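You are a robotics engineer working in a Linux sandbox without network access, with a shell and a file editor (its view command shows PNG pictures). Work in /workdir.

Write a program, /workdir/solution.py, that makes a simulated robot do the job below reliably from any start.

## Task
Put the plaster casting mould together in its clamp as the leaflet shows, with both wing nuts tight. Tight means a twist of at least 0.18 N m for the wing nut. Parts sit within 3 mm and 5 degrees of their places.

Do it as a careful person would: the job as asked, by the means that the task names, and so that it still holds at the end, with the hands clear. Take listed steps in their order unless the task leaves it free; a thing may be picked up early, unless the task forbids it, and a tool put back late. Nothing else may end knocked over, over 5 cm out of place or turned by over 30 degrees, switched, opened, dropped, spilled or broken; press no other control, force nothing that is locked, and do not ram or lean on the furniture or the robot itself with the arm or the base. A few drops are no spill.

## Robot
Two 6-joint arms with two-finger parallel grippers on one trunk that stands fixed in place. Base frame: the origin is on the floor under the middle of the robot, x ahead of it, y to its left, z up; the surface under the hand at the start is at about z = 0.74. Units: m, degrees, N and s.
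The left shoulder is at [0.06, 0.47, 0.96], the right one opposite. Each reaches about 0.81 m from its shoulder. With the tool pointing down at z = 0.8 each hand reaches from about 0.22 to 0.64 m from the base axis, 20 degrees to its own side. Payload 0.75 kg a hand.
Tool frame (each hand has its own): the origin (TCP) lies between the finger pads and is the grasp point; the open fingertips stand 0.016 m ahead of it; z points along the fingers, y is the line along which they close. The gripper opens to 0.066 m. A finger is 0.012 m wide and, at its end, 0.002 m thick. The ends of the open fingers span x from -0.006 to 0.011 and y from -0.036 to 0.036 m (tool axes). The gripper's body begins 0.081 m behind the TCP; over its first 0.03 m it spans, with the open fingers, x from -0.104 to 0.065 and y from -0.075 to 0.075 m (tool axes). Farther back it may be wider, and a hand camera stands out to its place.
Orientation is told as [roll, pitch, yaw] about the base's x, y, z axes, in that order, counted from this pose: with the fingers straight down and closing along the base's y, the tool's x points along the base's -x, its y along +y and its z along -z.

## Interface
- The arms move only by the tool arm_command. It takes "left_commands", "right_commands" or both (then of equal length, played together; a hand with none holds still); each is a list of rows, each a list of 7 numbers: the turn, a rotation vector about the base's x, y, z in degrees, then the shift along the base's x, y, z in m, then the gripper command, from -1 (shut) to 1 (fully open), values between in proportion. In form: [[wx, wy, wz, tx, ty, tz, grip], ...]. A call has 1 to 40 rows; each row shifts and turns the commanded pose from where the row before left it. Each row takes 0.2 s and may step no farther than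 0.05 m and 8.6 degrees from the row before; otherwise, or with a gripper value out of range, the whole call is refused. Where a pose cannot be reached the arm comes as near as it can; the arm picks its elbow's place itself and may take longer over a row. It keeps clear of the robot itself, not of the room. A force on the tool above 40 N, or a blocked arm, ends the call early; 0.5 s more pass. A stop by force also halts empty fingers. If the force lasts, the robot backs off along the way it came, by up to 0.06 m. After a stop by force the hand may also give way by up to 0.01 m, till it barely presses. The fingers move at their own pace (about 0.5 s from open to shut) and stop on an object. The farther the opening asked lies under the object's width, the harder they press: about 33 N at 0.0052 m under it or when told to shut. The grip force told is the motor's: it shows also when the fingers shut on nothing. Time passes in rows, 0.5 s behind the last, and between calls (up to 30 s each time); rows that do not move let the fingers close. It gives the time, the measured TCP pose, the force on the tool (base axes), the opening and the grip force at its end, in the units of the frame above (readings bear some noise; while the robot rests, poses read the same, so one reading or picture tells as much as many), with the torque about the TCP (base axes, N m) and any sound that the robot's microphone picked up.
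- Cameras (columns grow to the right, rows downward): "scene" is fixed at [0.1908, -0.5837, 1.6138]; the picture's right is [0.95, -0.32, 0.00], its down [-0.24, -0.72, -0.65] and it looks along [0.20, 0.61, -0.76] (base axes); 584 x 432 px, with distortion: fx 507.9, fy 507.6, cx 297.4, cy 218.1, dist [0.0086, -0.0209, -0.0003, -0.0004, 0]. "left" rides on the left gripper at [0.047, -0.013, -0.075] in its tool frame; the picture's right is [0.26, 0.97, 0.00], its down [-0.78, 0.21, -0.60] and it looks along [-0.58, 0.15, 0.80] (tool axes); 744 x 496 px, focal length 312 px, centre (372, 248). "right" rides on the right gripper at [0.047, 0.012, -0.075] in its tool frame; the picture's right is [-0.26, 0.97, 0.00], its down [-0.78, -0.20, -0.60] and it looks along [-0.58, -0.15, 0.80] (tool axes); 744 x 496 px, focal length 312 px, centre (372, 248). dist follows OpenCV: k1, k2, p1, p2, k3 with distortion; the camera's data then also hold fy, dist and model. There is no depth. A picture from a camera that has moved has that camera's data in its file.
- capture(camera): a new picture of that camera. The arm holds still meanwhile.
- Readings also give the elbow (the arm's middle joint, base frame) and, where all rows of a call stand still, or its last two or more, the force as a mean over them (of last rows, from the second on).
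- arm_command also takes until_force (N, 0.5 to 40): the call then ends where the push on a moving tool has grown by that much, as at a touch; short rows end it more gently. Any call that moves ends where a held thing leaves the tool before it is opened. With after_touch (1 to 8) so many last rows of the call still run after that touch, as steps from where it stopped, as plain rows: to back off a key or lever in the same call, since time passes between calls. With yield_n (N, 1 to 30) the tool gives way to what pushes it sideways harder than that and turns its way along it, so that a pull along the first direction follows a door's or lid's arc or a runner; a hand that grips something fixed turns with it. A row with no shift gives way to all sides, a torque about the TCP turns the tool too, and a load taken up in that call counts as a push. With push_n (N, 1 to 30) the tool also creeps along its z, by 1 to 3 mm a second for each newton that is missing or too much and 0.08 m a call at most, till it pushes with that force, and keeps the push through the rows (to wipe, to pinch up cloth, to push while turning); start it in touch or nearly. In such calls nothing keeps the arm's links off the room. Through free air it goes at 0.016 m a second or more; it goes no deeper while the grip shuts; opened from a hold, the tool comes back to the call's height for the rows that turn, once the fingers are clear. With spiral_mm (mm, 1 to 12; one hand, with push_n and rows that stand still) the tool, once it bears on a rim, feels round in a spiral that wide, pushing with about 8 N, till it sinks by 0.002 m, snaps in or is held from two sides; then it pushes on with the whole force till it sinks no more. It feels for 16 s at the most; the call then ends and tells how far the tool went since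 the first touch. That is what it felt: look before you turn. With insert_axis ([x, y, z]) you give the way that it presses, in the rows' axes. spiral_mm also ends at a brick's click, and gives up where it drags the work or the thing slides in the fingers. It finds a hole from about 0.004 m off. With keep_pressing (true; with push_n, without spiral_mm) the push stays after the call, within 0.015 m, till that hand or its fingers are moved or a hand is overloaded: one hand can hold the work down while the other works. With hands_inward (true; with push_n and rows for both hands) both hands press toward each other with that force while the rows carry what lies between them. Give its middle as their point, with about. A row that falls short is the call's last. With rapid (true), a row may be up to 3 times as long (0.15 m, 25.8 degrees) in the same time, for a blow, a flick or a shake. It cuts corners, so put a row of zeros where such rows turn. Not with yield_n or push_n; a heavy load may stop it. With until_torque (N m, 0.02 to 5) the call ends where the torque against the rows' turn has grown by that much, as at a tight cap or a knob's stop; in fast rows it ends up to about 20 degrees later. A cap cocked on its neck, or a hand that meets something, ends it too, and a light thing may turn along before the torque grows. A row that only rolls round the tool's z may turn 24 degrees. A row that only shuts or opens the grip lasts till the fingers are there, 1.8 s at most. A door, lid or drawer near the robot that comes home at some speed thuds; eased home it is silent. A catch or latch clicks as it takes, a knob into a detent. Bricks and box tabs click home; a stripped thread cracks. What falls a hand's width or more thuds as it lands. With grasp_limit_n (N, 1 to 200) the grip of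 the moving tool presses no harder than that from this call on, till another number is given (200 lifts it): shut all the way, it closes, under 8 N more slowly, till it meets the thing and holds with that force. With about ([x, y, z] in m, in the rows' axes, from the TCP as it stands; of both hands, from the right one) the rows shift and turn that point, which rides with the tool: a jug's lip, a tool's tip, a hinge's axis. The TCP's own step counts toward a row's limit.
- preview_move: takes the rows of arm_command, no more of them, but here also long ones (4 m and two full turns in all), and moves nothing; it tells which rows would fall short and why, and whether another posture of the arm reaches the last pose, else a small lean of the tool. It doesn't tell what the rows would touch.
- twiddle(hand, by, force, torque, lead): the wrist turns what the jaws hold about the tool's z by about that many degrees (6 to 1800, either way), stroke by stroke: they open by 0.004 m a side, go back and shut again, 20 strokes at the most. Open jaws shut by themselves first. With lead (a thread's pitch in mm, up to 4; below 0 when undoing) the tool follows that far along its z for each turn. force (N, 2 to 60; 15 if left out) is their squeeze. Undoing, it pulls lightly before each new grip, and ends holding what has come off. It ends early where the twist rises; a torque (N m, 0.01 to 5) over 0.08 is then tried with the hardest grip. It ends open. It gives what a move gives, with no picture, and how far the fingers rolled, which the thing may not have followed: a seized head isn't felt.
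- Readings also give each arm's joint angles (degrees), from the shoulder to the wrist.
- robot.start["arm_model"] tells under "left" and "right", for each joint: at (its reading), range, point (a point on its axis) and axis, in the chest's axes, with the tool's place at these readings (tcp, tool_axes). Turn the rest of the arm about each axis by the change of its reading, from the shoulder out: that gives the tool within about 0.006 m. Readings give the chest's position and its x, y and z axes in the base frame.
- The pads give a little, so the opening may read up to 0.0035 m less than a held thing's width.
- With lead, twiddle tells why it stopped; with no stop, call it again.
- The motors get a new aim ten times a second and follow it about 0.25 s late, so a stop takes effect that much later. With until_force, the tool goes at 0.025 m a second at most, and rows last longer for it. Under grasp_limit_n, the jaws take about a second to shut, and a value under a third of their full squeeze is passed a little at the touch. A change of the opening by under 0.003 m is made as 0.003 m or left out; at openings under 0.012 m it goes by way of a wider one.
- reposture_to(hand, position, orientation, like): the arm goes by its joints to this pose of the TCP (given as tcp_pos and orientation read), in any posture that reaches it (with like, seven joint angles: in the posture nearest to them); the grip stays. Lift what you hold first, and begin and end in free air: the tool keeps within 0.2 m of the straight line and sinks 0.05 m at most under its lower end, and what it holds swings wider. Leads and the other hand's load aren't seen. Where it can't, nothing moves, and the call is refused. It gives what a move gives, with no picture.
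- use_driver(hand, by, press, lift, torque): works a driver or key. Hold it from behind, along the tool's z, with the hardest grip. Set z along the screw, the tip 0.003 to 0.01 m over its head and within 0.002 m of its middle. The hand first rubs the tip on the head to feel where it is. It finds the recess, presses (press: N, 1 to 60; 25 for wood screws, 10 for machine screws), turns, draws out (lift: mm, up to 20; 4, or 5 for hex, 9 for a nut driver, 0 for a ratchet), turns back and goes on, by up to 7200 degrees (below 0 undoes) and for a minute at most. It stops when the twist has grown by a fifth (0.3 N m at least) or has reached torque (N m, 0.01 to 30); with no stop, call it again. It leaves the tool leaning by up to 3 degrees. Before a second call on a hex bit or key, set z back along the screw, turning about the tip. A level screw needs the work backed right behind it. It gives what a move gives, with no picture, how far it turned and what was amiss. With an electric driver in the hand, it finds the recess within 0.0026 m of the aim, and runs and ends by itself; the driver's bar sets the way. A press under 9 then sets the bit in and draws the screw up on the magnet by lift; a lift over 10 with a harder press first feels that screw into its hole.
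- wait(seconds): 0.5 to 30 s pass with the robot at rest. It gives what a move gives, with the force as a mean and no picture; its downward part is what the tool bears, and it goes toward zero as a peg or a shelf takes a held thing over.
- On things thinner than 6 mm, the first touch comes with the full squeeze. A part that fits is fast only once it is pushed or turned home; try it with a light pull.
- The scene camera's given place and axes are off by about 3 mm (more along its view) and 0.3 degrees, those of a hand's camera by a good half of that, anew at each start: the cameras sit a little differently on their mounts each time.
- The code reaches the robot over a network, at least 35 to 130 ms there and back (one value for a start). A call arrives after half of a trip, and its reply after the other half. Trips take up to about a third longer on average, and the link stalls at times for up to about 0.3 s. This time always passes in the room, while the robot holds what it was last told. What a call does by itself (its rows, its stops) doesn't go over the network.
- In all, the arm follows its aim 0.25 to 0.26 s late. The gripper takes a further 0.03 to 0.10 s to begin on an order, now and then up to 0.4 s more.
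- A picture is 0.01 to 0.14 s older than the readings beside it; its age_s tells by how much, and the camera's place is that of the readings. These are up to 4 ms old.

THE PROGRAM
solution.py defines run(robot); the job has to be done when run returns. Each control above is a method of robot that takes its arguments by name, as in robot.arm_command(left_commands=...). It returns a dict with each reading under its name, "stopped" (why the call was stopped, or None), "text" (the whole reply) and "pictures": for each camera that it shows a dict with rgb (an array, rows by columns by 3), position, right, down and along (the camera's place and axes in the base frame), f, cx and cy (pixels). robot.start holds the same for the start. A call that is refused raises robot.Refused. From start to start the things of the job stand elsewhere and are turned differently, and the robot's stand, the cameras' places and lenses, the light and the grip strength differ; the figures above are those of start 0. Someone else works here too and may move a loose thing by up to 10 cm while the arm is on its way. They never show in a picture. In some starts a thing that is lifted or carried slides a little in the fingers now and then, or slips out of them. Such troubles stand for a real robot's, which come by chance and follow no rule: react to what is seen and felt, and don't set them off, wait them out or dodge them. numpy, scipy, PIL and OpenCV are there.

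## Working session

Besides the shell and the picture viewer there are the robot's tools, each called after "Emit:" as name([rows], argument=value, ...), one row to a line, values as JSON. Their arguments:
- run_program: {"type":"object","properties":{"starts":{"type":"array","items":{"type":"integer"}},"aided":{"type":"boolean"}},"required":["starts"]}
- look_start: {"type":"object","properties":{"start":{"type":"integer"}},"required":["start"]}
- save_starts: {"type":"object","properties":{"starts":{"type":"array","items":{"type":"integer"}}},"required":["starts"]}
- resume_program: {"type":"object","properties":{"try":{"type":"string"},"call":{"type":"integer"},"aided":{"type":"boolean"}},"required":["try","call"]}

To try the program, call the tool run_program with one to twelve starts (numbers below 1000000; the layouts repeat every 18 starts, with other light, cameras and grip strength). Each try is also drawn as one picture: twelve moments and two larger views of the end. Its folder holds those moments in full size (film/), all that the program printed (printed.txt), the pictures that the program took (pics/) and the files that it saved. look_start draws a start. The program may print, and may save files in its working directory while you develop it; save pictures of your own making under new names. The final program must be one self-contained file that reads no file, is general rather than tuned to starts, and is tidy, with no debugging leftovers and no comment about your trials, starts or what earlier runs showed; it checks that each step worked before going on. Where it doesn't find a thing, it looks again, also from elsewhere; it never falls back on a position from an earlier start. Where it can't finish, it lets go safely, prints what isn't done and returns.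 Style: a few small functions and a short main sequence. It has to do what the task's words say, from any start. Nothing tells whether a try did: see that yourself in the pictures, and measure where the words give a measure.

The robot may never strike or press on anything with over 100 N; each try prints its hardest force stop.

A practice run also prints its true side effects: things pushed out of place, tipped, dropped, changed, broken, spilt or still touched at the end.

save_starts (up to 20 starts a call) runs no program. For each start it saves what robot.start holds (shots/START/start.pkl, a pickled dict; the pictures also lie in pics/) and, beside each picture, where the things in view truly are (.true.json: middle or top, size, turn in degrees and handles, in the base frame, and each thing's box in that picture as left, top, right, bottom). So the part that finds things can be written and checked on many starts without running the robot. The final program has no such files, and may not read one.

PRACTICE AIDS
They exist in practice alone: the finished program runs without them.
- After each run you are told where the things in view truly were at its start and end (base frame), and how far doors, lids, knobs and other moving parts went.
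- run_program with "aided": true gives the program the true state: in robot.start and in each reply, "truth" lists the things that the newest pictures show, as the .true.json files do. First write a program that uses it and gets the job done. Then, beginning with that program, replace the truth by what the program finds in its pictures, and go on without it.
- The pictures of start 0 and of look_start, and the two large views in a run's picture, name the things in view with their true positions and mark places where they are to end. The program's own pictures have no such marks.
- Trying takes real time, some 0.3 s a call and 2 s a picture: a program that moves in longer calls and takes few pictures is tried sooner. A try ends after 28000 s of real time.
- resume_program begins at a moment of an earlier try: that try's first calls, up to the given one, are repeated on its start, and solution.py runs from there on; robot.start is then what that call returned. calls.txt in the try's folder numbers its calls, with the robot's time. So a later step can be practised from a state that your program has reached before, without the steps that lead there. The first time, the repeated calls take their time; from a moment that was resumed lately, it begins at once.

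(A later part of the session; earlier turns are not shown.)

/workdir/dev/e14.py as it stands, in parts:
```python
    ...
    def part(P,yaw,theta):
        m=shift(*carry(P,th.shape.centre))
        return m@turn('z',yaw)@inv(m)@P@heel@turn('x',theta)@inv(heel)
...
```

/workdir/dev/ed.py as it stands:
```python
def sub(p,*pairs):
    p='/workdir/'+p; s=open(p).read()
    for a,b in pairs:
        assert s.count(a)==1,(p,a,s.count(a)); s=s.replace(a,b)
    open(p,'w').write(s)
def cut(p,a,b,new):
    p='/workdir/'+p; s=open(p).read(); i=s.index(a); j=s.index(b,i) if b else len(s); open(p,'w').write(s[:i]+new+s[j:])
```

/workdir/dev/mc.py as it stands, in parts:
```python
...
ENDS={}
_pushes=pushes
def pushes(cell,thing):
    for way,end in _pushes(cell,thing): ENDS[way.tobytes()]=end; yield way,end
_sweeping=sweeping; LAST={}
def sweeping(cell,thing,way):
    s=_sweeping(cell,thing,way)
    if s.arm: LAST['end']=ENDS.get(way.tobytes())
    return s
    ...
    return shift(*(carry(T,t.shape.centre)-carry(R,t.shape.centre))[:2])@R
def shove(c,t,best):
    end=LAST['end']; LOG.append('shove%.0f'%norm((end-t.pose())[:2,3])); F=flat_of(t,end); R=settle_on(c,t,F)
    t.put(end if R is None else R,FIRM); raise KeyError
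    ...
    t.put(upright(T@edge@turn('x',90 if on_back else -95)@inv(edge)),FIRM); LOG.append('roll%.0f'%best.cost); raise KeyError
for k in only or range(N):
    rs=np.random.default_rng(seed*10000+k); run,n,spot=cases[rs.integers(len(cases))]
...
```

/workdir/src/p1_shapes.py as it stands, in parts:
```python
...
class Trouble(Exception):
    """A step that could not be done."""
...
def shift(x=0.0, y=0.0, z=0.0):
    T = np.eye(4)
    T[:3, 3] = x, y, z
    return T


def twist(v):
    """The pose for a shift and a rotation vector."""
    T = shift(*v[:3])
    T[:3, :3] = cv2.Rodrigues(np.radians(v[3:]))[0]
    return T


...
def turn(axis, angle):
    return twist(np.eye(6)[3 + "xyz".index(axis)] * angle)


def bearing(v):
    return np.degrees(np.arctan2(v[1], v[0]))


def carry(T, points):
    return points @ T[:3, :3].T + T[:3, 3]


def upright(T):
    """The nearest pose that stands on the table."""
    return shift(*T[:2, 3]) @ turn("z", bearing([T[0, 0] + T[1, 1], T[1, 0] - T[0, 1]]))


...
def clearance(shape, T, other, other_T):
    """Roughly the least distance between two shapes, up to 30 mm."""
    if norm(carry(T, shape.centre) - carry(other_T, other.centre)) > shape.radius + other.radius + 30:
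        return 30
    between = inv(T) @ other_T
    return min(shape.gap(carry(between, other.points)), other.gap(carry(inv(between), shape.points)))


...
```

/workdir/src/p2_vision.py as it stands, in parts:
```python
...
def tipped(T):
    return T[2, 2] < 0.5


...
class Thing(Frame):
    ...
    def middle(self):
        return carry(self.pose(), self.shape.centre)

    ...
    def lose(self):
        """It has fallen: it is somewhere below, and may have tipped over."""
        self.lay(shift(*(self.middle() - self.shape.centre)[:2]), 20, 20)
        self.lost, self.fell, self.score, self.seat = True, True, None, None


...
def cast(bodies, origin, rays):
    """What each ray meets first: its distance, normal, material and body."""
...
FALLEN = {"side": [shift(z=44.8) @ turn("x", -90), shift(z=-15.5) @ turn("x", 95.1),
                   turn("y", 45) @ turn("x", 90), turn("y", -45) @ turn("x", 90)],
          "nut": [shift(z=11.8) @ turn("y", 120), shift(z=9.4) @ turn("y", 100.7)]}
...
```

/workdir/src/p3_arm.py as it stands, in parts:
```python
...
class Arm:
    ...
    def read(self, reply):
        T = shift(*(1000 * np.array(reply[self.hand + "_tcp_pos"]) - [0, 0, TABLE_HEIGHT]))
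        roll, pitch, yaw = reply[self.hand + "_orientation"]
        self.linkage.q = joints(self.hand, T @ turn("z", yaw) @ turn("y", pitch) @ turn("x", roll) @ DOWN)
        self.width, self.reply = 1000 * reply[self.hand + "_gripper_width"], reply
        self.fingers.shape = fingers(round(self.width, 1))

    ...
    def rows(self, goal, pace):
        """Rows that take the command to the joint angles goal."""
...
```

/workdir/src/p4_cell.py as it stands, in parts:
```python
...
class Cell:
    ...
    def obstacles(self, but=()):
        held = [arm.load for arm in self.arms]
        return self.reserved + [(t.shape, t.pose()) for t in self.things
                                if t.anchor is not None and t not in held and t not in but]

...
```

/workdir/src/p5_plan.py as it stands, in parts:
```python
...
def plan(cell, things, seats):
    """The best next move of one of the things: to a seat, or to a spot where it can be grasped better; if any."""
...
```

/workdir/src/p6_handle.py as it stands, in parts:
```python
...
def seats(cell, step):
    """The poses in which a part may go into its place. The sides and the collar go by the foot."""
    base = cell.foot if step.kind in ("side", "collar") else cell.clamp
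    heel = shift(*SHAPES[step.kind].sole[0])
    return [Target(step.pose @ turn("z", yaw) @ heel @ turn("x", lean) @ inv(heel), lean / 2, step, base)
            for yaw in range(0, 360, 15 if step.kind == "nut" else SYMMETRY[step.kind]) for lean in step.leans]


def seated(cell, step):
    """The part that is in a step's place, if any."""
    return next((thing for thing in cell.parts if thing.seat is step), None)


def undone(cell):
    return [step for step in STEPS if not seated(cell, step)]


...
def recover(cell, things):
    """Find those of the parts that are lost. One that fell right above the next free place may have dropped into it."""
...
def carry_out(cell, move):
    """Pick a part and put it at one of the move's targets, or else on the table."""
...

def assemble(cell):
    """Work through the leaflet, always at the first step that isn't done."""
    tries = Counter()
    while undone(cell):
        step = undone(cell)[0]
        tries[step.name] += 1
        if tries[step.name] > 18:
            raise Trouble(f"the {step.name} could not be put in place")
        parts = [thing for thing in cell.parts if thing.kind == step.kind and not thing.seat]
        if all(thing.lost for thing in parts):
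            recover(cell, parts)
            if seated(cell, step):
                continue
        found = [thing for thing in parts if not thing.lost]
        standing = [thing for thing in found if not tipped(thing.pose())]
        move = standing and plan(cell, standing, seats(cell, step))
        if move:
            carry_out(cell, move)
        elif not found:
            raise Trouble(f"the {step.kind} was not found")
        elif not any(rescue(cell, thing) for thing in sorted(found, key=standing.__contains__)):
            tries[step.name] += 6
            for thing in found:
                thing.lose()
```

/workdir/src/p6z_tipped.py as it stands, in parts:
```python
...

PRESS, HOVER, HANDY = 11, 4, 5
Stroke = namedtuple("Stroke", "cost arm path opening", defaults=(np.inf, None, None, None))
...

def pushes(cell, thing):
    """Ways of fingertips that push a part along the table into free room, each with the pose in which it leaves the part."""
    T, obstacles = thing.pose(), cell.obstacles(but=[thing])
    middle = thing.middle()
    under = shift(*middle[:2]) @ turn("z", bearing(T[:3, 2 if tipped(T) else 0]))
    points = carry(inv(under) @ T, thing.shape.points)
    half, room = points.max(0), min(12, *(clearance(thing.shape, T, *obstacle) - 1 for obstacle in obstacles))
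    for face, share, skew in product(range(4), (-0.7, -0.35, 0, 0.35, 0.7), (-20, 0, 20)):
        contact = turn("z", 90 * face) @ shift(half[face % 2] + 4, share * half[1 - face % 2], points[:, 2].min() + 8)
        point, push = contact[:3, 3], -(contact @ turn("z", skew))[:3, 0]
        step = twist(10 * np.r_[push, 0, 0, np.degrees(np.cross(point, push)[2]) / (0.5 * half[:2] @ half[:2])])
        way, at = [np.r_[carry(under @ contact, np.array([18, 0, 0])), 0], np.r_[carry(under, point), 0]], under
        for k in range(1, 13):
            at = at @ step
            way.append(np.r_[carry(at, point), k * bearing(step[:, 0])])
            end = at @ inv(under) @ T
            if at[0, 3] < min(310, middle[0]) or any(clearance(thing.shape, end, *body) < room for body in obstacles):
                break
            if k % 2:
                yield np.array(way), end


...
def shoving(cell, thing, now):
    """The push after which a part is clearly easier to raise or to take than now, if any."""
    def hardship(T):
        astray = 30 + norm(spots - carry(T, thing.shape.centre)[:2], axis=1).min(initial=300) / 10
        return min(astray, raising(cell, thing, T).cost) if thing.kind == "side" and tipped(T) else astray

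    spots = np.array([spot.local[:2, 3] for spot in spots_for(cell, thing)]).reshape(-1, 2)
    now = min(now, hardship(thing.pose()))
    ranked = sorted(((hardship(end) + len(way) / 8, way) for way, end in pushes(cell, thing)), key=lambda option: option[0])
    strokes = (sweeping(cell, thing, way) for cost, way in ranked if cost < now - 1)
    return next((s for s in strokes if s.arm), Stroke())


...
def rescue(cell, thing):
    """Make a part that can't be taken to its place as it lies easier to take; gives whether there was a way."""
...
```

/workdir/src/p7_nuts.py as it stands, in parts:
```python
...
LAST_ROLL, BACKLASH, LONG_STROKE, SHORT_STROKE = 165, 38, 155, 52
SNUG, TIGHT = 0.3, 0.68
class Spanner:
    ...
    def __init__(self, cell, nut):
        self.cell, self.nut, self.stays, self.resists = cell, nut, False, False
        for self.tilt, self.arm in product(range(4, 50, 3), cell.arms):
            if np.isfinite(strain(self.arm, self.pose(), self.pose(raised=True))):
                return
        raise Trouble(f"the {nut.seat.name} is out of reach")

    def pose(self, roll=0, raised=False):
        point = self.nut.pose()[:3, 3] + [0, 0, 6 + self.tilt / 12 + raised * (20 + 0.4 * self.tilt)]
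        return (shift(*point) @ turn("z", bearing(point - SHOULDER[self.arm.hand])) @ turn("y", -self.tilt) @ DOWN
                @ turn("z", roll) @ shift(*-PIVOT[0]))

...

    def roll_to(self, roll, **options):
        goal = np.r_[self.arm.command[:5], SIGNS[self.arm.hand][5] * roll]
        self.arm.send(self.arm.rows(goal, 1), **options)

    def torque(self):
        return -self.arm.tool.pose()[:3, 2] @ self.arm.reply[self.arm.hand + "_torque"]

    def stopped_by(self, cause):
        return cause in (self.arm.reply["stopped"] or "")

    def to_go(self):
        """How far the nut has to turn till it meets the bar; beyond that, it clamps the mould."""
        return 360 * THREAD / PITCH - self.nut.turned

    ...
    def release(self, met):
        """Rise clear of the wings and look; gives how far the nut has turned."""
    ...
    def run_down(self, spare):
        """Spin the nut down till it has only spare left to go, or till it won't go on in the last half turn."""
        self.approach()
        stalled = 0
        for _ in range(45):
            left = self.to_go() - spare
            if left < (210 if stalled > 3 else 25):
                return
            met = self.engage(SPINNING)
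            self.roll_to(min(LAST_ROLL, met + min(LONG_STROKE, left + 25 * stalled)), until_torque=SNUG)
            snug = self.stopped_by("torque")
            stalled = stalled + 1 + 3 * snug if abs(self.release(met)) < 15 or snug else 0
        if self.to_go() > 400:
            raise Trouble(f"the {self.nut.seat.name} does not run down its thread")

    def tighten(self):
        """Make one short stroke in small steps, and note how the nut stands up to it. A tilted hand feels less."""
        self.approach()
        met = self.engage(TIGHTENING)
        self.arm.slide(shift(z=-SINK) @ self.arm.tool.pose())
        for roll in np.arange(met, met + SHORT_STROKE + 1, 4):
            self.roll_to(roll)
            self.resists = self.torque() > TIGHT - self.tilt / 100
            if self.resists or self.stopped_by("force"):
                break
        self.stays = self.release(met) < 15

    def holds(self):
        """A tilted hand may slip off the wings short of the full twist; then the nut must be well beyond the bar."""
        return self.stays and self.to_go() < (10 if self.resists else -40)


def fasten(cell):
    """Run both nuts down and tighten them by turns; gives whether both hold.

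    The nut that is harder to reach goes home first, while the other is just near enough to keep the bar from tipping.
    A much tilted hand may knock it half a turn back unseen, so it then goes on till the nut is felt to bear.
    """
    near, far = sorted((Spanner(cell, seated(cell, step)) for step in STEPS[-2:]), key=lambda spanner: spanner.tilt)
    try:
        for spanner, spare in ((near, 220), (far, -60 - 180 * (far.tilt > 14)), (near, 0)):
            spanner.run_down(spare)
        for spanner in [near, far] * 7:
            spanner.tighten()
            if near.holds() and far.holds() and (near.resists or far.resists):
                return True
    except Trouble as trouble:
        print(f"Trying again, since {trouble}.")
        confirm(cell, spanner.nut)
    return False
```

```bash
cd /workdir/dev; sed -i 's/^for k in only or range(N):/import lib; lib.pushes,lib.sweeping,lib.shove,lib.roll_up=pushes,sweeping,shove,roll_up; rescue=lib._rescue\nfor k in only or range(N):/' mc.py
(timeout 560 python mc.py 1 150 > /tmp/mc1.txt 2>&1 &) ; timeout 560 python mc.py 2 150 > /tmp/mc2.txt 2>&1; sleep 2; cat /tmp/mc1.txt /tmp/mc2.txt | grep -c OK; cat /tmp/mc1.txt /tmp/mc2.txt | grep -v OK; head -30 /tmp/mc1.txt
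```

```text
213
1 FAIL 70.139 76 front side ridge lean15 [583. -18.] rel [ 103. -118.] [] [583. -18.  20.] 3s
11 FAIL 71.156 66 front side ridge lean0 [403. -41.] rel [-125.    7.] [] [403. -41.  11.] 4s
13 FAIL 70.143 64 right side back lean26 [441.  37.] rel [-91. -13.] [] [441.  37.  37.] 2s
15 FAIL 71.205 65 right side back lean22 [611. -30.] rel [  25. -124.] [] [611. -30.  31.] 2s
17 FAIL 71.223 86 front side back lean22 [306. -69.] rel [-280. -164.] ['shove27'] [351. -88.  27.] 2s
40 FAIL 69.130 29 back side back lean18 [462. 130.] rel [ -76. -125.] ['shove97'] [544. 101.  24.] 5s
44 FAIL 69.126 63 right side back lean0 [ 462. -169.] rel [ -22. -170.] [] [ 462. -169.   15.] 4s
51 FAIL 70.181 110 front side back lean18 [426.  11.] rel [-163.  -40.] ['shove31'] [404.  32.  28.] 3s
59 FAIL 69.126 76 front side back lean26 [388. -66.] rel [-95. -68.] [] [388. -66.  36.] 3s
60 FAIL 69.127 49 left side back lean26 [491.  21.] rel [-98. -29.] [] [491.  21.  37.] 2s
61 FAIL 69.122 104 front side back lean18 [450. 292.] rel [-42. 144.] [] [450. 292.  27.] 3s
64 FAIL 69.130 55 right side back lean15 [362. -41.] rel [-174. -295.] [] [362. -41.  28.] 2s
65 FAIL 69.125 61 right side back lean15 [414. -23.] rel [-119.  -72.] [] [414. -23.  27.] 1s
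73 FAIL 71.187 79 right side back lean18 [546. -30.] rel [ -40. -124.] ['shove54'] [563. -54.  25.] 4s
74 FAIL 69.123 10 back side back lean18 [579. 213.] rel [ 44. 163.] [] [579. 213.  31.] 3s
79 FAIL 71.159 37 back side back lean18 [426.  44.] rel [-107.   -5.] [] [426.  44.  28.] 2s
80 FAIL 69.123 46 left side back lean22 [430.  23.] rel [-104.  -27.] ['shove37'] [415.  49.  24.] 3s
93 FAIL 70.135 25 back side ridge lean26 [ 623. -183.] rel [135. -82.] [] [ 623. -183.   26.] 1s
98 FAIL 70.134 67 front side ridge lean26 [ 734. -261.] rel [ 198. -212.] ['shove39'] [ 705. -221.   11.] 5s
105 FAIL 69.123 27 back side back lean15 [524. 194.] rel [-11. 143.] [] [524. 194.  25.] 2s
110 FAIL 71.156 72 front side ridge lean26 [448.  58.] rel [-80. 107.] [] [448.  58.  23.] 3s
111 FAIL 71.187 120 front side ridge lean22 [489. 154.] rel [-97.  59.] [] [489. 154.  23.] 3s
119 FAIL 71.205 31 back side back lean15 [417.  68.] rel [-169.  -27.] [] [417.  68.  26.] 1s
124 FAIL 70.145 116 right side back lean22 [448.  49.] rel [-141.   -2.] [] [448.  49.  34.] 2s
128 FAIL 70.139 76 front side back lean22 [569.  10.] rel [ 90. -90.] [] [569.  10.  33.] 2s
134 FAIL 70.134 26 back side ridge lean12 [ 554. -205.] rel [  19. -156.] [] [ 554. -205.   19.] 3s
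7 FAIL 70.143 64 right side back lean15 [ 331. -102.] rel [-201. -152.] [] [ 331. -102.   28.] 1s
13 FAIL 70.139 40 left side back lean26 [383.  62.] rel [-97. -37.] [] [383.  62.  36.] 3s
18 FAIL 69.122 24 back side ridge lean15 [ 470. -113.] rel [ -22. -262.] [] [ 470. -113.   18.] 1s
21 FAIL 69.123 10 back side ridge lean22 [637.  -1.] rel [102. -51.] [] [637.  -1.  24.] 2s
22 FAIL 70.143 45 left side back lean22 [435. -26.] rel [-97. -76.] ['shove25'] [426.   2.  29.] 5s
28 FAIL 70.135 68 front side back lean18 [ 490. -245.] rel [   2. -145.] [] [ 490. -245.   26.] 2s
30 FAIL 71.205 65 right side back lean22 [546. -23.] rel [ -40. -117.] [] [546. -23.  34.] 2s
40 FAIL 70.139 40 left side back lean12 [358.  38.] rel [-122.  -61.] [] [358.  38.  25.] 1s
48 FAIL 70.151 47 left side back lean15 [345. -43.] rel [-242. -138.] [] [345. -43.  28.] 1s
49 FAIL 70.139 61 right side back lean26 [393.  19.] rel [-87. -81.] ['shove47'] [375.  42.  34.] 6s
63 FAIL 69.125 76 front side ridge lean15 [ 509. -171.] rel [ -23. -221.] [] [ 509. -171.   20.] 1s
72 FAIL 70.163 118 front side ridge lean26 [472.  73.] rel [-117.   23.] [] [472.  73.  22.] 1s
76 FAIL 70.145 110 right side ridge lean26 [616. -74.] rel [  26. -125.] [] [616. -74.  26.] 2s
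78 FAIL 69.127 86 front side ridge lean18 [418.   3.] rel [-171.  -47.] [] [418.   3.  23.] 1s
87 FAIL 71.205 96 front side back lean15 [476.  38.] rel [-110.  -56.] ['shove59'] [480.   9.  28.] 4s
89 FAIL 70.138 77 front side back lean18 [418. -30.] rel [-107.   21.] [] [418. -30.  29.] 2s
93 FAIL 69.127 24 back side back lean15 [427.  -7.] rel [-162.  -57.] ['shove38'] [404.  50.  25.] 3s
97 FAIL 71.217 23 back side ridge lean18 [490. -48.] rel [-98. -99.] ['shove24'] [463. -37.  15.] 4s
104 FAIL 71.205 31 back side ridge lean15 [474.  52.] rel [-112.  -44.] [] [474.  52.  20.] 4s
105 FAIL 69.123 10 back side ridge lean0 [658. -74.] rel [ 124. -125.] [] [658. -74.  11.] 2s
115 FAIL 69.129 75 front side back lean18 [ 620. -164.] rel [  83. -114.] [] [ 620. -164.   31.] 2s
121 FAIL 70.138 77 front side back lean0 [ 710. -243.] rel [ 184. -192.] [] [ 710. -243.   15.] 3s
123 FAIL 70.163 44 back side ridge lean18 [485.  79.] rel [-104.   29.] [] [485.  79.  22.] 1s
141 FAIL 69.128 76 front side ridge lean22 [585.  68.] rel [103.  68.] [] [585.  68.  24.] 2s
148 FAIL 71.253 25 back side back lean22 [430.  28.] rel [-158.  -22.] ['shove35'] [402.  37.  26.] 3s
149 FAIL 70.135 38 left side ridge lean22 [ 584. -152.] rel [ 95. -52.] [] [ 584. -152.   22.] 1s
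0 OK   69.127 80 front side back lean0 [ 491. -235.] rel [ -98. -285.] ['roll1'] [ 442. -246.   35.] 2s
1 FAIL 70.139 76 front side ridge lean15 [583. -18.] rel [ 103. -118.] [] [583. -18.  20.] 3s
2 OK   71.223 50 left side ridge lean0 [376. -27.] rel [-210. -122.] ['roll0'] [409.  11.  35.] 0s
3 OK   70.134 26 back side ridge lean9 [ 555. -202.] rel [  20. -153.] ['shove50', 'shove11', 'roll1'] [ 445. -214.   35.] 6s
4 OK   70.137 63 right side back lean0 [ 635. -269.] rel [ 146. -273.] ['shove100', 'roll0'] [ 565. -286.   35.] 3s
5 OK   70.134 73 front side ridge lean0 [393.  -2.] rel [-143.   47.] ['roll1'] [360. -41.  35.] 1s
6 OK   70.136 40 back side ridge lean0 [553. 328.] rel [ 64. 229.] ['roll1'] [503. 336.  35.] 0s
7 OK   69.127 24 back side back lean0 [432. -43.] rel [-156.  -94.] ['roll0'] [383. -45.  35.] 2s
8 OK   70.139 82 front side ridge lean0 [324. 141.] rel [-155.   41.] ['roll1'] [317. 191.  35.] 0s
9 OK   71.187 47 back side up lean0 [351.  53.] rel [-235.  -42.] [] [351.  53.  35.] 2s
10 OK   70.181 62 right side up lean0 [ 508. -327.] rel [ -81. -378.] [] [ 508. -327.   35.] 1s
11 FAIL 71.156 66 front side ridge lean0 [403. -41.] rel [-125.    7.] [] [403. -41.  11.] 4s
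12 OK   70.151 30 back side back lean15 [304.   4.] rel [-283.  -92.] ['shove62', 'roll1'] [333.  62.  35.] 3s
13 FAIL 70.143 64 right side back lean26 [441.  37.] rel [-91. -13.] [] [441.  37.  37.] 2s
14 OK   69.129 54 right side back lean26 [447.  41.] rel [-89.  91.] ['shove114', 'shove30', 'roll0'] [412. 105.  35.] 5s
15 FAIL 71.205 65 right side back lean22 [611. -30.] rel [  25. -124.] [] [611. -30.  31.] 2s
17 FAIL 71.223 86 front side back lean22 [306. -69.] rel [-280. -164.] ['shove27'] [351. -88.  27.] 2s
19 OK   70.181 62 right side back lean0 [ 512. -230.] rel [ -76. -281.] ['roll1'] [ 484. -271.   35.] 1s
20 OK   69.126 57 right side ridge lean0 [ 468. -254.] rel [ -15. -255.] ['roll0'] [ 476. -304.   35.] 0s
21 OK   69.127 24 back side ridge lean22 [468.  11.] rel [-121.  -39.] ['shove56', 'shove126', 'roll0'] [ 475. -154.   35.] 5s
22 OK   71.156 38 left side ridge lean9 [ 480. -208.] rel [ -48. -158.] ['roll1'] [ 440. -237.   35.] 0s
23 OK   69.126 23 back side back lean0 [ 434. -179.] rel [ -50. -180.] ['shove29', 'roll0'] [ 414. -174.   35.] 6s
24 OK   70.139 82 front side back lean0 [310.  57.] rel [-169.  -43.] ['roll0'] [352.  31.  35.] 0s
25 OK   70.145 97 left side back lean0 [ 435. -104.] rel [-154. -155.] ['roll0'] [444. -55.  35.] 2s
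26 OK   70.163 118 front side ridge lean0 [331.  98.] rel [-258.   48.] ['roll1'] [328. 149.  35.] 2s
28 OK   69.132 36 left side back lean6 [258. -70.] rel [-230.  -69.] ['shove110', 'shove21', 'roll0'] [264.  42.  35.] 9s
29 OK   69.125 76 front side up lean0 [301. -23.] rel [-231.  -73.] [] [301. -23.  35.] 0s
30 OK   69.129 75 front side back lean0 [ 517. -305.] rel [ -19. -255.] ['roll0'] [ 555. -336.   35.] 0s
31 OK   69.126 82 front side ridge lean6 [367. -55.] rel [-116.  -57.] ['shove30', 'roll0'] [341.  22.  35.] 4s
32 OK   71.156 25 back side back lean0 [ 409. -161.] rel [-119. -111.] ['shove50', 'roll1'] [ 381. -226.   35.] 4s
```

```bash
cd /workdir; cp -r src old/src_071; grep -n "^def upright" -A8 src/*.py; grep -n "^def tipped" -A5 src/*.py; grep -n "^def clearance" -A22 src/*.py; grep -n '"clamp"' -A6 src/p1_shapes.py | head -30; grep -n "^def fingers" -A28 src/p1_shapes.py; cat dev/ed.py
```

```text
src/p1_shapes.py:60:def upright(T):
src/p1_shapes.py-61-    """The nearest pose that stands on the table."""
src/p1_shapes.py-62-    return shift(*T[:2, 3]) @ turn("z", bearing([T[0, 0] + T[1, 1], T[1, 0] - T[0, 1]]))
src/p1_shapes.py-63-
src/p1_shapes.py-64-
src/p1_shapes.py-65-def lever(points):
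src/p1_shapes.py-66-    """How points move under a small twist about the origin."""
src/p1_shapes.py-67-    swing = np.radians(np.cross(np.eye(3), points[..., None, :])).swapaxes(-1, -2)
src/p1_shapes.py-68-    return np.concatenate([np.broadcast_to(np.eye(3), swing.shape), swing], -1)
src/p2_vision.py:9:def tipped(T):
src/p2_vision.py-10-    return T[2, 2] < 0.5
src/p2_vision.py-11-
src/p2_vision.py-12-
src/p2_vision.py-13-def flat(spread, angle):
src/p2_vision.py-14-    return np.array([spread, spread, 0, 0, 0, angle])
src/p1_shapes.py:138:def clearance(shape, T, other, other_T):
src/p1_shapes.py-139-    """Roughly the least distance between two shapes, up to 30 mm."""
src/p1_shapes.py-140-    if norm(carry(T, shape.centre) - carry(other_T, other.centre)) > shape.radius + other.radius + 30:
src/p1_shapes.py-141-        return 30
src/p1_shapes.py-142-    between = inv(T) @ other_T
src/p1_shapes.py-143-    return min(shape.gap(carry(between, other.points)), other.gap(carry(inv(between), shape.points)))
src/p1_shapes.py-144-
src/p1_shapes.py-145-
src/p1_shapes.py-146-def rect(x0, x1, y0, y1, z):
src/p1_shapes.py-147-    return [[x1, y0, z], [x1, y1, z], [x0, y1, z], [x0, y0, z]]
src/p1_shapes.py-148-
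src/p1_shapes.py-149-
src/p1_shapes.py-150-def box(x0, x1, y0, y1, z0, z1, stuff=BLACK, holes=()):
src/p1_shapes.py-151-    return Block(rect(x0, x1, y0, y1, z0), rect(x0, x1, y0, y1, z1), stuff, holes)
src/p1_shapes.py-152-
src/p1_shapes.py-153-
src/p1_shapes.py-154-def square(a, b, z0, z1, stuff=None, holes=()):
src/p1_shapes.py-155-    return Block(rect(-a, a, -a, a, z0), rect(-b, b, -b, b, z1), stuff, holes)
src/p1_shapes.py-156-
src/p1_shapes.py-157-
src/p1_shapes.py-158-def cone(r0, r1, z0, z1, stuff=None, holes=(), x=0, y=0, n=32):
src/p1_shapes.py-159-    a = np.arange(n) * 2 * np.pi / n
src/p1_shapes.py-160-    low, high = (np.c_[x + r * np.cos(a), y + r * np.sin(a), np.full(n, z)] for r, z in ((r0, z0), (r1, z1)))
173:    "clamp": Shape(
174-        box(-78, 78, -115.2, 115.2, 0, 16.7, PINE),
175-        Block(rect(-78, 78, -115.2, 115.2, 16.7), rect(-76.7, 76.7, -113.9, 113.9, BOARD_TOP), PINE),
176-        square(67.7, 67.7, BOARD_TOP, 23.5, TEAK, [square(57, 57, BOARD_TOP, 22), square(57, 58.7, 22, 23.5)]),
177-        *[cone(3.6, 3.6, 24.8, ROD_TOP - 0.5, STEEL, y=y, n=24) for y in (ROD_Y, -ROD_Y)],
178-        *[cone(7.3, 7.3, BOARD_TOP, 24.8, STEEL, y=y, n=6) for y in (ROD_Y, -ROD_Y)], step=4),
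179-    "leaflet": Shape(
203:def fingers(width):
204-    """Both fingers in the tool's frame, from the tips back."""
205-    outlines = [[rect(x0, x1, s * (width / 2 + inner), s * (width / 2 + outer), z)
206-                 for z, x0, x1, inner, outer in FINGER] for s in (1, -1)]
207-    return Shape(*[Block(a, b, BLACK) for finger in outlines for a, b in zip(finger, finger[1:])])
208-
209-
210-@lru_cache(None)
211-def gripper(width, hand):
212-    """The fingers with the gripper's body, its cameras and the wrist."""
213-    camera = -12 if hand == "left" else 12
214-    return Shape(*fingers(width).blocks, box(-30, 25, -76, 76, -105, -75), box(-104, -35, -22, 22, -128, -82),
215-                 box(25, 62, camera - 11, camera + 11, -100, -66), cone(33, 33, -215, -105, n=8), step=6)
def sub(p,*pairs):
    p='/workdir/'+p; s=open(p).read()
    for a,b in pairs:
        assert s.count(a)==1,(p,a,s.count(a)); s=s.replace(a,b)
    open(p,'w').write(s)
def cut(p,a,b,new):
    p='/workdir/'+p; s=open(p).read(); i=s.index(a); j=s.index(b,i) if b else len(s); open(p,'w').write(s[:i]+new+s[j:])
```

```bash
cd /workdir/dev; cat > e100.py <<'E'
from ed import *
sub('src/p6z_tipped.py',
('PRESS, HOVER, HANDY = 11, 4, 5','PRESS, HOVER, HANDY, PROPPED = 11, 4, 5, 70'),
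('''def pushes(cell, thing):''','''def resting(thing, T):
    """How a part at T would rest on the bare table, with nothing to prop it up."""
    rest = max([np.eye(4)] + FALLEN.get(thing.kind, []), key=lambda rest: rest[2, :3] @ T[2, :3])
    level = upright(T @ inv(rest)) @ rest
    return shift(*(carry(T, thing.shape.centre) - carry(level, thing.shape.centre))[:2]) @ level


def pushes(cell, thing):'''),
('''    middle = thing.middle()
    under = shift(*middle[:2]) @ turn("z", bearing(T[:3, 2 if tipped(T) else 0]))
    points = carry(inv(under) @ T, thing.shape.points)
    half, room = points.max(0), min(12, *(clearance(thing.shape, T, *obstacle) - 1 for obstacle in obstacles))
''','''    level, middle = resting(thing, T), thing.middle()
    under = shift(*middle[:2]) @ turn("z", bearing(level[:3, 2 if tipped(T) else 0]))
    half = carry(inv(under) @ T, thing.shape.points).max(0)
    rooms = [min(12, clearance(thing.shape, T, *obstacle) - 1) for obstacle in obstacles]
'''),
('''        contact = turn("z", 90 * face) @ shift(half[face % 2] + 4, share * half[1 - face % 2], points[:, 2].min() + 8)
''','''        contact = turn("z", 90 * face) @ shift(half[face % 2] + 4, share * half[1 - face % 2])
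        contact[2, 3] = 8 + max(0, (T @ inv(level) @ under @ contact)[2, 3])
'''),
('''any(clearance(thing.shape, end, *body) < room for body in obstacles):''','''any(clearance(thing.shape, end, *b) < room for b, room in zip(obstacles, rooms)):'''),
('''                yield np.array(way), end
''','''                yield np.array(way), resting(thing, end)
'''),
('''    def hardship(T):
        astray''','''    def hardship(T):
        if any(clearance(thing.shape, T, *obstacle) < -2 for obstacle in cell.obstacles(but=[thing])):
            return PROPPED
        astray'''),
('now = min(now, hardship(thing.pose()))','now = min(now, hardship(resting(thing, thing.pose())))'),
)
E
python e100.py; for s in 1 2; do (timeout 560 python mc.py $s 0 $(grep FAIL /tmp/mc$s.txt | cut -d' ' -f1) > /tmp/mcb$s.txt 2>&1 &) ; done; sleep 150; cat /tmp/mcb1.txt /tmp/mcb2.txt
```

```text
1 OK   70.139 76 front side ridge lean15 [583. -18.] rel [ 103. -118.] ['shove19', 'shove57', 'roll3'] [636.  61.  35.] 8s
11 FAIL 71.156 66 front side ridge lean0 [403. -41.] rel [-125.    7.] [] [403. -41.  11.] 3s
13 OK   70.143 64 right side back lean26 [441.  37.] rel [-91. -13.] ['shove45', 'roll1'] [358.  91.  35.] 3s
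15 FAIL 71.205 65 right side back lean22 [611. -30.] rel [  25. -124.] [] [611. -30.  31.] 2s
17 OK   71.223 86 front side back lean22 [306. -69.] rel [-280. -164.] ['shove67', 'roll0'] [ 392. -106.   35.] 2s
40 OK   69.130 29 back side back lean18 [462. 130.] rel [ -76. -125.] ['shove44', 'roll1'] [509.  45.  35.] 2s
44 FAIL 69.126 63 right side back lean0 [ 462. -169.] rel [ -22. -170.] [] [ 462. -169.   15.] 4s
51 OK   70.181 110 front side back lean18 [426.  11.] rel [-163.  -40.] ['shove12', 'roll0'] [434. -42.  35.] 4s
59 OK   69.126 76 front side back lean26 [388. -66.] rel [-95. -68.] ['shove77', 'roll0'] [354. -44.  35.] 2s
60 OK   69.127 49 left side back lean26 [491.  21.] rel [-98. -29.] ['shove72', 'roll0'] [386. -46.  35.] 1s
61 OK   69.122 104 front side back lean18 [450. 292.] rel [-42. 144.] ['shove3', 'roll0'] [459. 351.  35.] 3s
64 OK   69.130 55 right side back lean15 [362. -41.] rel [-174. -295.] ['shove12', 'roll0'] [411. -67.  35.] 3s
65 OK   69.125 61 right side back lean15 [414. -23.] rel [-119.  -72.] ['shove5', 'roll0'] [361.   6.  35.] 5s
73 OK   71.187 79 right side back lean18 [546. -30.] rel [ -40. -124.] ['shove47', 'roll0'] [ 528. -122.   35.] 4s
74 OK   69.123 10 back side back lean18 [579. 213.] rel [ 44. 163.] ['shove90', 'roll0'] [530. 295.  35.] 3s
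79 OK   71.159 37 back side back lean18 [426.  44.] rel [-107.   -5.] ['shove71', 'roll0'] [385.  60.  35.] 4s
80 OK   69.123 46 left side back lean22 [430.  23.] rel [-104.  -27.] ['shove75', 'roll0'] [340.  -7.  35.] 3s
93 OK   70.135 25 back side ridge lean26 [ 623. -183.] rel [135. -82.] ['shove95', 'roll1'] [ 561. -294.   35.] 2s
98 FAIL 70.134 67 front side ridge lean26 [ 734. -261.] rel [ 198. -212.] ['shove32'] [ 703. -223.   11.] 5s
105 OK   69.123 27 back side back lean15 [524. 194.] rel [-11. 143.] ['shove97', 'roll1'] [414. 243.  35.] 4s
110 FAIL 71.156 72 front side ridge lean26 [448.  58.] rel [-80. 107.] [] [448.  58.  23.] 4s
111 FAIL 71.187 120 front side ridge lean22 [489. 154.] rel [-97.  59.] [] [489. 154.  23.] 4s
119 OK   71.205 31 back side back lean15 [417.  68.] rel [-169.  -27.] ['shove10', 'roll0'] [408. 127.  35.] 5s
124 OK   70.145 116 right side back lean22 [448.  49.] rel [-141.   -2.] ['shove75', 'shove44', 'shove79', 'roll0'] [473. 244.  35.] 6s
128 FAIL 70.139 76 front side back lean22 [569.  10.] rel [ 90. -90.] ['shove24'] [612.  35.  15.] 4s
134 OK   70.134 26 back side ridge lean12 [ 554. -205.] rel [  19. -156.] ['shove83', 'shove68', 'roll0'] [ 553. -274.   35.] 6s
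7 OK   70.143 64 right side back lean15 [ 331. -102.] rel [-201. -152.] ['shove8', 'roll0'] [304. -70.  35.] 5s
13 OK   70.139 40 left side back lean26 [383.  62.] rel [-97. -37.] ['shove64', 'roll0'] [339.  49.  35.] 2s
18 OK   69.122 24 back side ridge lean15 [ 470. -113.] rel [ -22. -262.] ['shove11', 'roll0'] [ 412. -126.   35.] 4s
21 FAIL 69.123 10 back side ridge lean22 [637.  -1.] rel [102. -51.] [] [637.  -1.  24.] 2s
22 OK   70.143 45 left side back lean22 [435. -26.] rel [-97. -76.] ['shove65', 'roll0'] [399.  -3.  35.] 3s
28 OK   70.135 68 front side back lean18 [ 490. -245.] rel [   2. -145.] ['shove6', 'roll0'] [ 494. -304.   35.] 3s
30 OK   71.205 65 right side back lean22 [546. -23.] rel [ -40. -117.] ['shove91', 'roll3'] [524. -76.  35.] 3s
40 OK   70.139 40 left side back lean12 [358.  38.] rel [-122.  -61.] ['shove51', 'roll0'] [348.  48.  35.] 2s
48 OK   70.151 47 left side back lean15 [345. -43.] rel [-242. -138.] ['shove27', 'roll0'] [414. -80.  35.] 4s
49 OK   70.139 61 right side back lean26 [393.  19.] rel [-87. -81.] ['shove76', 'roll0'] [308. -21.  35.] 2s
63 OK   69.125 76 front side ridge lean15 [ 509. -171.] rel [ -23. -221.] ['shove91', 'roll0'] [ 527. -264.   35.] 3s
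72 FAIL 70.163 118 front side ridge lean26 [472.  73.] rel [-117.   23.] [] [472.  73.  22.] 1s
76 OK   70.145 110 right side ridge lean26 [616. -74.] rel [  26. -125.] ['shove85', 'shove21', 'shove42', 'roll3'] [ 684. -141.   35.] 9s
78 OK   69.127 86 front side ridge lean18 [418.   3.] rel [-171.  -47.] ['shove15', 'roll0'] [379.  -1.  35.] 3s
87 OK   71.205 96 front side back lean15 [476.  38.] rel [-110.  -56.] ['shove4', 'roll0'] [417.  35.  35.] 3s
89 OK   70.138 77 front side back lean18 [418. -30.] rel [-107.   21.] ['shove118', 'roll0'] [ 386. -142.   35.] 3s
93 OK   69.127 24 back side back lean15 [427.  -7.] rel [-162.  -57.] ['shove42', 'roll0'] [441. -17.  35.] 3s
97 OK   71.217 23 back side ridge lean18 [490. -48.] rel [-98. -99.] ['shove44', 'roll0'] [412. -30.  35.] 4s
104 OK   71.205 31 back side ridge lean15 [474.  52.] rel [-112.  -44.] ['shove35', 'roll0'] [413.   8.  35.] 3s
105 FAIL 69.123 10 back side ridge lean0 [658. -74.] rel [ 124. -125.] [] [658. -74.  11.] 2s
115 OK   69.129 75 front side back lean18 [ 620. -164.] rel [  83. -114.] ['shove92', 'roll1'] [ 680. -173.   35.] 5s
121 FAIL 70.138 77 front side back lean0 [ 710. -243.] rel [ 184. -192.] [] [ 710. -243.   15.] 3s
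123 FAIL 70.163 44 back side ridge lean18 [485.  79.] rel [-104.   29.] [] [485.  79.  22.] 3s
141 FAIL 69.128 76 front side ridge lean22 [585.  68.] rel [103.  68.] ['shove56'] [610.  51.  11.] 7s
148 OK   71.253 25 back side back lean22 [430.  28.] rel [-158.  -22.] ['shove48', 'roll0'] [424. -35.  35.] 4s
149 FAIL 70.135 38 left side ridge lean22 [ 584. -152.] rel [ 95. -52.] [] [ 584. -152.   22.] 1s
```

```bash
cd /workdir; sed -n 133,150p src/p2_vision.py; cat build.py; cat dev/full.py; sed -n 80,130p dev/tail.py; ls runs/071_start154/mark*
```

```text
def cast(bodies, origin, rays):
    """What each ray meets first: its distance, normal, material and body."""
    n = len(rays)
    depth = -origin[2] / np.minimum(rays[:, 2], -0.05)
    normal, who = np.tile([0.0, 0.0, 1.0], (n, 1)), np.full(n, -1)
    stuff = np.where(np.abs(origin[0] + rays[:, 0] * depth - 600) < 380, TABLE, ROOM)
    for k, (shape, T) in enumerate(bodies):
        start, local = carry(inv(T), origin), rays @ T[:3, :3]
        near = np.flatnonzero(norm(np.cross(shape.centre - start, local), axis=1) < shape.radius)
        for block in (b for b in shape.blocks if len(near) and b.stuff is not None):
            enter, leave, facing, _ = block.span(start, local[near])
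            hit = (0 < enter) & (enter < np.minimum(leave, depth[near]))
            i, enter, leave, facing = near[hit], enter[hit], leave[hit], facing[hit]
            spans = [hole.span(start, local[i], 0.02) for hole in block.holes]
            for into, out, _, wall in spans + spans[-2::-1]:
                through = (into <= enter) & (enter < out)
                enter[through], facing[through] = out[through], -wall[through]
            hit = enter < np.minimum(leave, depth[i])
import sys,glob
parts=[open(f).read() for f in sorted(glob.glob('/workdir/src/p*.py'))]
RESUME="""
def run(robot):
    c=start_cell(robot,'/workdir/runs/%s/mark_%s.pkl',%s)
    for a in c.arms:
        a.read(robot.start); a.command=a.linkage.q; a.in_step=False
    try:
        try: assemble(c); fasten(c); print('The mould is together.')
        except Trouble as e: print('Stopped:',e)
    except Exception: print(traceback.format_exc())
    mark('end'); say('real %%.0f cpu %%.0f' %% (time.time() - DBG['t0'], time.process_time())); print(' '*2500)
"""
def piece(a):
    if a[0]=='@': r,n=a[1:].split(':'); return RESUME%(r,n,n)
    if '=' in a: return '\n'+a+'\n'
    return open('/workdir/dev/'+a).read()
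if len(sys.argv)>1: parts+=[open('/workdir/dev/tail.py').read()]+[piece(a) for a in sys.argv[1:]]
src=''.join(parts); compile(src,'solution.py','exec'); open('/workdir/solution.py','w').write(src); print(src.count('\n'),'lines')
_run = run
trace(Cell, '__init__', lambda o, n, t, c, r: DBG.update(cell=c))
trace(Cell, 'survey', lambda o, n, t, c: mark('surveyed'))
def run(robot):
    try: _run(Spy(robot))
    except Exception: print(traceback.format_exc())
    mark('end'); say('real %.0f cpu %.0f' % (time.time() - DBG['t0'], time.process_time()))
_run2 = run
def run(robot):
    _run2(robot); print(' ' * 2500)
    x=min(L,key=lambda x:norm(np.array(x['centre'][:2])*1000-m[:2]))
    return (np.array(x['centre'])*1000-[0,0,740]).round().tolist(), x['yaw'], x['tilt']
def lie(c,th):
    P=th.pose(); m=th.middle(); S=SHOULDER[c.nearest_arm(m).hand]
    return '%s%s at %s %s r %.0f dir %.0f'%(th.kind,' LOST'*bool(th.lost),m.round(),'up' if not tipped(P) else 'back' if P[2,1]<0 else 'ridge',norm((m-S)[:2]),(bearing(-P[:3,2] if tipped(P) else P[:3,1])-bearing(m-S))%360)
_rescue=rescue
def rescue(c,th):
    say('RESCUE',lie(c,th)); ok=_rescue(c,th); say('RESCUED',ok,'' if th.anchor is None else lie(c,th)); mark('rescued'); return ok
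trace(G_,'roll_up',lambda o,n,t,c,th,b:'ROLL %s cost %.1f opening %d tool z %s'%(b.arm.hand,b.cost,b.opening,(b.path[0][:3,2]*100).round()))
trace(G_,'shove',lambda o,n,t,c,th,b:'SHOVE %s cost %.1f %s -> %s tilt %.0f'%(b.arm.hand,b.cost,carry(b.path[0],TIP).round(),carry(b.path[-1],TIP).round(),np.degrees(np.arccos(min(1,-b.path[0][2,2])))))
trace(G_,'shoving',lambda o,n,t,c,th,now:'shoving now %.1f %.0fs'%(now,t))
_place = place
def place(cell, arm, target):
    DBG['target'] = target; th = arm.load; say('PLACE', th.kind, target.step.name if target.step else 'spot', untwist(target.local), 'cost %.1f' % target.cost); _place(cell, arm, target)
    if arm.load: say('RETARGET'); return
    say('PLACED', th.kind, 'off', untwist(inv(target.pose()) @ th.pose()), 'score %.2f' % (th.score or -1), 'UNSEATED' * bool(target.step and not th.seat)); mark('placed'); DBG['target'] = None
_send0 = Arm.send
def send_dbg(self, rows, **o):
    cmd = self.command.copy(); ok = _send0(self, rows, **o)
    if not ok and not self.reply['stopped'] and 'push_n' not in o: say('TEXT astray', cmd, self.linkage.q, np.array(self.reply[self.hand + '_joint angles']), len(rows))
    return ok
Arm.send = send_dbg
trace(G_, 'confirm', lambda o, n, t, c, th, views=(): (n or not th.seat) and 'TEXT confirm %s %d calls -> %s' % (th.kind, n, th.seat.name if th.seat else 'lost' if th.lost else 'loose'))
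runs/071_start154/mark_101.pkl
runs/071_start154/mark_131.pkl
runs/071_start154/mark_155.pkl
runs/071_start154/mark_194.pkl
runs/071_start154/mark_220.pkl
runs/071_start154/mark_258.pkl
runs/071_start154/mark_262.pkl
runs/071_start154/mark_266.pkl
runs/071_start154/mark_272.pkl
runs/071_start154/mark_274.pkl
runs/071_start154/mark_31.pkl
runs/071_start154/mark_71.pkl
```

```bash
cd /workdir/dev; cat > e101.py <<'E'
from ed import *
cut('src/p6z_tipped.py','def pushes(cell, thing):','def sweeping(','''def pushes(thing, under):
    """Where fingertips may set out, where they meet a part's flank, and how it moves as they push on; in the frame under it."""
    T = thing.pose()
    half, propping = carry(inv(under) @ T, thing.shape.points).max(0), T @ inv(resting(thing, T)) @ under
    for face, share, skew in product(range(4), (-0.7, -0.35, 0, 0.35, 0.7), (-20, 0, 20)):
        contact = turn("z", 90 * face) @ shift(half[face % 2] + 4, share * half[1 - face % 2])
        contact[2, 3] = 8 + max(0, (propping @ contact)[2, 3])
        point, push = contact[:3, 3], -(contact @ turn("z", skew))[:3, 0]
        spin = np.degrees(np.cross(point, push)[2]) / (0.5 * half[:2] @ half[:2])
        yield (contact @ shift(18))[:3, 3], point, twist(10 * np.r_[push, 0, 0, spin])


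def drags(thing, under):
    """The same for fingertips that press on the middle of a fallen side, whose flanks may be out of reach."""
    height = 200 - cast([(thing.shape, thing.pose())], under[:3, 3] + [0, 0, 200], np.array([[0, 0, -1.0]]))[0][0]
    for heading in range(0, 360, 20) if thing.kind == "side" and tipped(thing.pose()) else ():
        yield np.array([0, 0, height + 10]), np.array([0, 0, height - 12]), shift(*10 * turn("z", heading)[:3, 0])


def ways(cell, thing, manner):
    """Ways of fingertips that move a part along the table into free room, each with the pose in which it leaves the part."""
    T, obstacles = thing.pose(), cell.obstacles(but=[thing])
    under = shift(*thing.middle()[:2]) @ turn("z", bearing(resting(thing, T)[:3, 2 if tipped(T) else 0]))
    rooms = [min(12, clearance(thing.shape, T, *obstacle) - 1) for obstacle in obstacles]
    for start, point, step in manner(thing, under):
        way, at = [np.r_[carry(under, start), 0], np.r_[carry(under, point), 0]], under
        for k in range(1, 13):
            at = at @ step
            way.append(np.r_[carry(at, point), k * bearing(step[:, 0])])
            end = at @ inv(under) @ T
            if at[0, 3] < min(310, under[0, 3]) or any(clearance(thing.shape, end, *b) < r for b, r in zip(obstacles, rooms)):
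                break
            if k % 2:
                yield np.array(way), resting(thing, end)


''')
cut('src/p6z_tipped.py','    ranked = sorted(','def shove(','''    for manner in (pushes, drags):
        rated = [(hardship(end) + len(way) / 8, way) for way, end in ways(cell, thing, manner)]
        for cost, way in sorted(rated, key=lambda option: option[0]):
            if cost < now - 1 and (best := sweeping(cell, thing, way)).arm:
                return best
    return Stroke()


''')
sub('src/p7_nuts.py',
('self.cell, self.nut, self.stays, self.resists = cell, nut, False, False','self.cell, self.nut, self.stays, self.resisted = cell, nut, False, 0'),
('''    def roll_to(self, roll, **options):''','''    def roll_to(self, roll, pace=1, **options):'''),
('self.arm.rows(goal, 1), **options)','self.arm.rows(goal, pace), **options)'),
('''            self.roll_to(min(LAST_ROLL, met + min(LONG_STROKE, left + 25 * stalled)), until_torque=SNUG)
''','''            roll = min(LAST_ROLL, met + min(LONG_STROKE, left + 25 * stalled))
            self.roll_to(roll, 1 if roll - met < self.to_go() else 0.25, until_torque=SNUG)
'''),
('''            self.resists = self.torque() > TIGHT - self.tilt / 100
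            if self.resists or self.stopped_by("force"):
                break
        self.stays = self.release(met) < 15
''','''            resists = self.torque() > TIGHT - self.tilt / 100
            if resists or self.stopped_by("force"):
                break
        self.stays = self.release(met) < 15
        self.resisted = (self.resisted + 1) * (resists and self.stays)
'''),
('''        """A tilted hand may slip off the wings short of the full twist; then the nut must be well beyond the bar."""
        return self.stays and self.to_go() < (10 if self.resists else -40)
''','''        """A tilted hand may slip off the wings short of the full twist; then the nut must be well beyond the bar.

        A nut that resists early, on a bar that the other one tips, has to do so several times.
        """
        return self.stays and self.to_go() < 50 * self.resisted - 40
'''),
('((near, 220),','((near, 110),'),
('(near.resists or far.resists)','near.resisted + far.resisted'),
)
cut('src/p6_handle.py','def assemble(cell):',None,'''def next_move(cell, step, things):
    """The best move for a step, if any. Parts that have given trouble go first, while there is most room."""
    standing = [thing for thing in things if not tipped(thing.pose())]
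    choices = ([thing for thing in standing if thing.failures], standing)
    return next(filter(None, (plan(cell, choice, seats(cell, step)) for choice in choices if choice)), None)


def assemble(cell):
    """Work through the leaflet, always at the first step that isn't done; but first stand up what has fallen."""
    tries = Counter()
    while undone(cell):
        step = undone(cell)[0]
        tries[step.name] += 1
        if tries[step.name] > 20:
            raise Trouble(f"the {step.name} could not be put in place")
        parts = [thing for thing in cell.parts if thing.kind == step.kind and not thing.seat]
        if all(thing.lost for thing in parts):
            recover(cell, parts)
            if seated(cell, step):
                continue
        found = [thing for thing in parts if not thing.lost]
        if not found:
            raise Trouble(f"the {step.kind} was not found")
        if tries[step.name] < 10 and any(rescue(cell, t) for t in cell.parts if not t.lost and tipped(t.pose())):
            continue
        move = next_move(cell, step, found)
        if move:
            carry_out(cell, move)
        elif not any(rescue(cell, thing) for thing in found):
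            tries[step.name] += 6
            for thing in found:
                thing.lose()
''')
E
python e101.py; python - <<'E'
import re
s=open('/workdir/dev/mc.py').read()
s=s.replace('''_pushes=pushes
def pushes(cell,thing):
    for way,end in _pushes(cell,thing): ENDS[way.tobytes()]=end; yield way,end''','''_ways=ways
def ways(cell,thing,manner):
    LAST['how']=manner.__name__[:4]
    for way,end in _ways(cell,thing,manner): ENDS[way.tobytes()]=end; yield way,end''').replace("lib.pushes,","lib.ways,").replace("=pushes,sweeping","=ways,sweeping").replace("'shove%.0f'%norm","LAST['how']+'%.0f'%norm")
open('/workdir/dev/mc.py','w').write(s)
E
for s in 1 2; do (timeout 560 python mc.py $s 0 $(grep FAIL /tmp/mcb$s.txt | cut -d' ' -f1) > /tmp/mcc$s.txt 2>&1 &) ; done; sleep 75; cat /tmp/mcc1.txt /tmp/mcc2.txt; python -V
```

```text
11 OK   71.156 66 front side ridge lean0 [403. -41.] rel [-125.    7.] ['drag90', 'roll0'] [362. -61.  35.] 4s
15 OK   71.205 65 right side back lean22 [611. -30.] rel [  25. -124.] ['drag64', 'roll0'] [ 579. -129.   35.] 3s
44 OK   69.126 63 right side back lean0 [ 462. -169.] rel [ -22. -170.] ['drag70', 'roll0'] [ 438. -186.   35.] 5s
98 OK   70.134 67 front side ridge lean26 [ 734. -261.] rel [ 198. -212.] ['push32', 'drag110', 'roll1'] [ 633. -257.   35.] 5s
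110 OK   71.156 72 front side ridge lean26 [448.  58.] rel [-80. 107.] ['drag62', 'roll0'] [479. 168.  35.] 6s
111 OK   71.187 120 front side ridge lean22 [489. 154.] rel [-97.  59.] ['drag62', 'roll0'] [409. 118.  35.] 5s
128 FAIL 70.139 76 front side back lean22 [569.  10.] rel [ 90. -90.] ['push24'] [612.  35.  15.] 5s
21 FAIL 69.123 10 back side ridge lean22 [637.  -1.] rel [102. -51.] [] [637.  -1.  24.] 4s
72 FAIL 70.163 118 front side ridge lean26 [472.  73.] rel [-117.   23.] [] [472.  73.  22.] 1s
105 OK   69.123 10 back side ridge lean0 [658. -74.] rel [ 124. -125.] ['drag90', 'push50', 'roll0'] [ 619. -171.   35.] 7s
121 OK   70.138 77 front side back lean0 [ 710. -243.] rel [ 184. -192.] ['drag90', 'push48', 'roll0'] [ 608. -267.   35.] 9s
123 OK   70.163 44 back side ridge lean18 [485.  79.] rel [-104.   29.] ['drag96', 'roll0'] [391.  95.  35.] 4s
141 FAIL 69.128 76 front side ridge lean22 [585.  68.] rel [103.  68.] ['push56'] [610.  51.  11.] 8s
149 FAIL 70.135 38 left side ridge lean22 [ 584. -152.] rel [ 95. -52.] [] [ 584. -152.   22.] 1s
Python 3.13.15
```

```bash
cd /workdir; python build.py drop.py "DROP['p']=0" @071_start154:258
```

```text
2083 lines
```

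Emit:
resume_program(try="071_start154", call=258, aided=true)

```text
start 154: the program ran to its end; ended at 745 s after 49 calls; force stops 0; side effects: none; picture: runs/072_start154/film.png
truly, at the start (base frame, m): mould foot middle [0.395, 0.312, 0.754], turned 6.0 degrees; mould side middle [0.518, -0.118, 0.775], turned 153.0 degrees; mould side middle [0.319, -0.031, 0.775], turned -29.0 degrees; mould side middle [0.625, 0.009, 0.775], turned 161.0 degrees; mould side middle [0.547, -0.284, 0.775], turned 32.0 degrees; pouring collar middle [0.409, 0.492, 0.751], turned 150.0 degrees; clamp bar middle [0.619, 0.442, 0.746], turned 97.0 degrees; wing nut middle [0.473, -0.222, 0.75], turned 94.0 degrees; wing nut middle [0.59, 0.094, 0.75], turned 59.0 degrees
truly, at the end (base frame, m): mould foot middle [0.486, 0.101, 0.772], turned 0.0 degrees; mould side middle [0.486, 0.071, 0.807], turned 0.0 degrees; mould side middle [0.516, 0.101, 0.807], turned 90.0 degrees; mould side middle [0.612, 0.008, 0.751], turned 113.0 degrees; mould side middle [0.485, 0.131, 0.807], turned 180.0 degrees; pouring collar middle [0.409, 0.492, 0.751], turned 150.0 degrees; clamp bar middle [0.619, 0.442, 0.746], turned 97.0 degrees; wing nut middle [0.473, -0.222, 0.75], turned 94.0 degrees; wing nut middle [0.535, 0.301, 0.75], turned 31.0 degrees; leaflet middle [0.823, 0.026, 0.873], turned -81.0 degrees
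```

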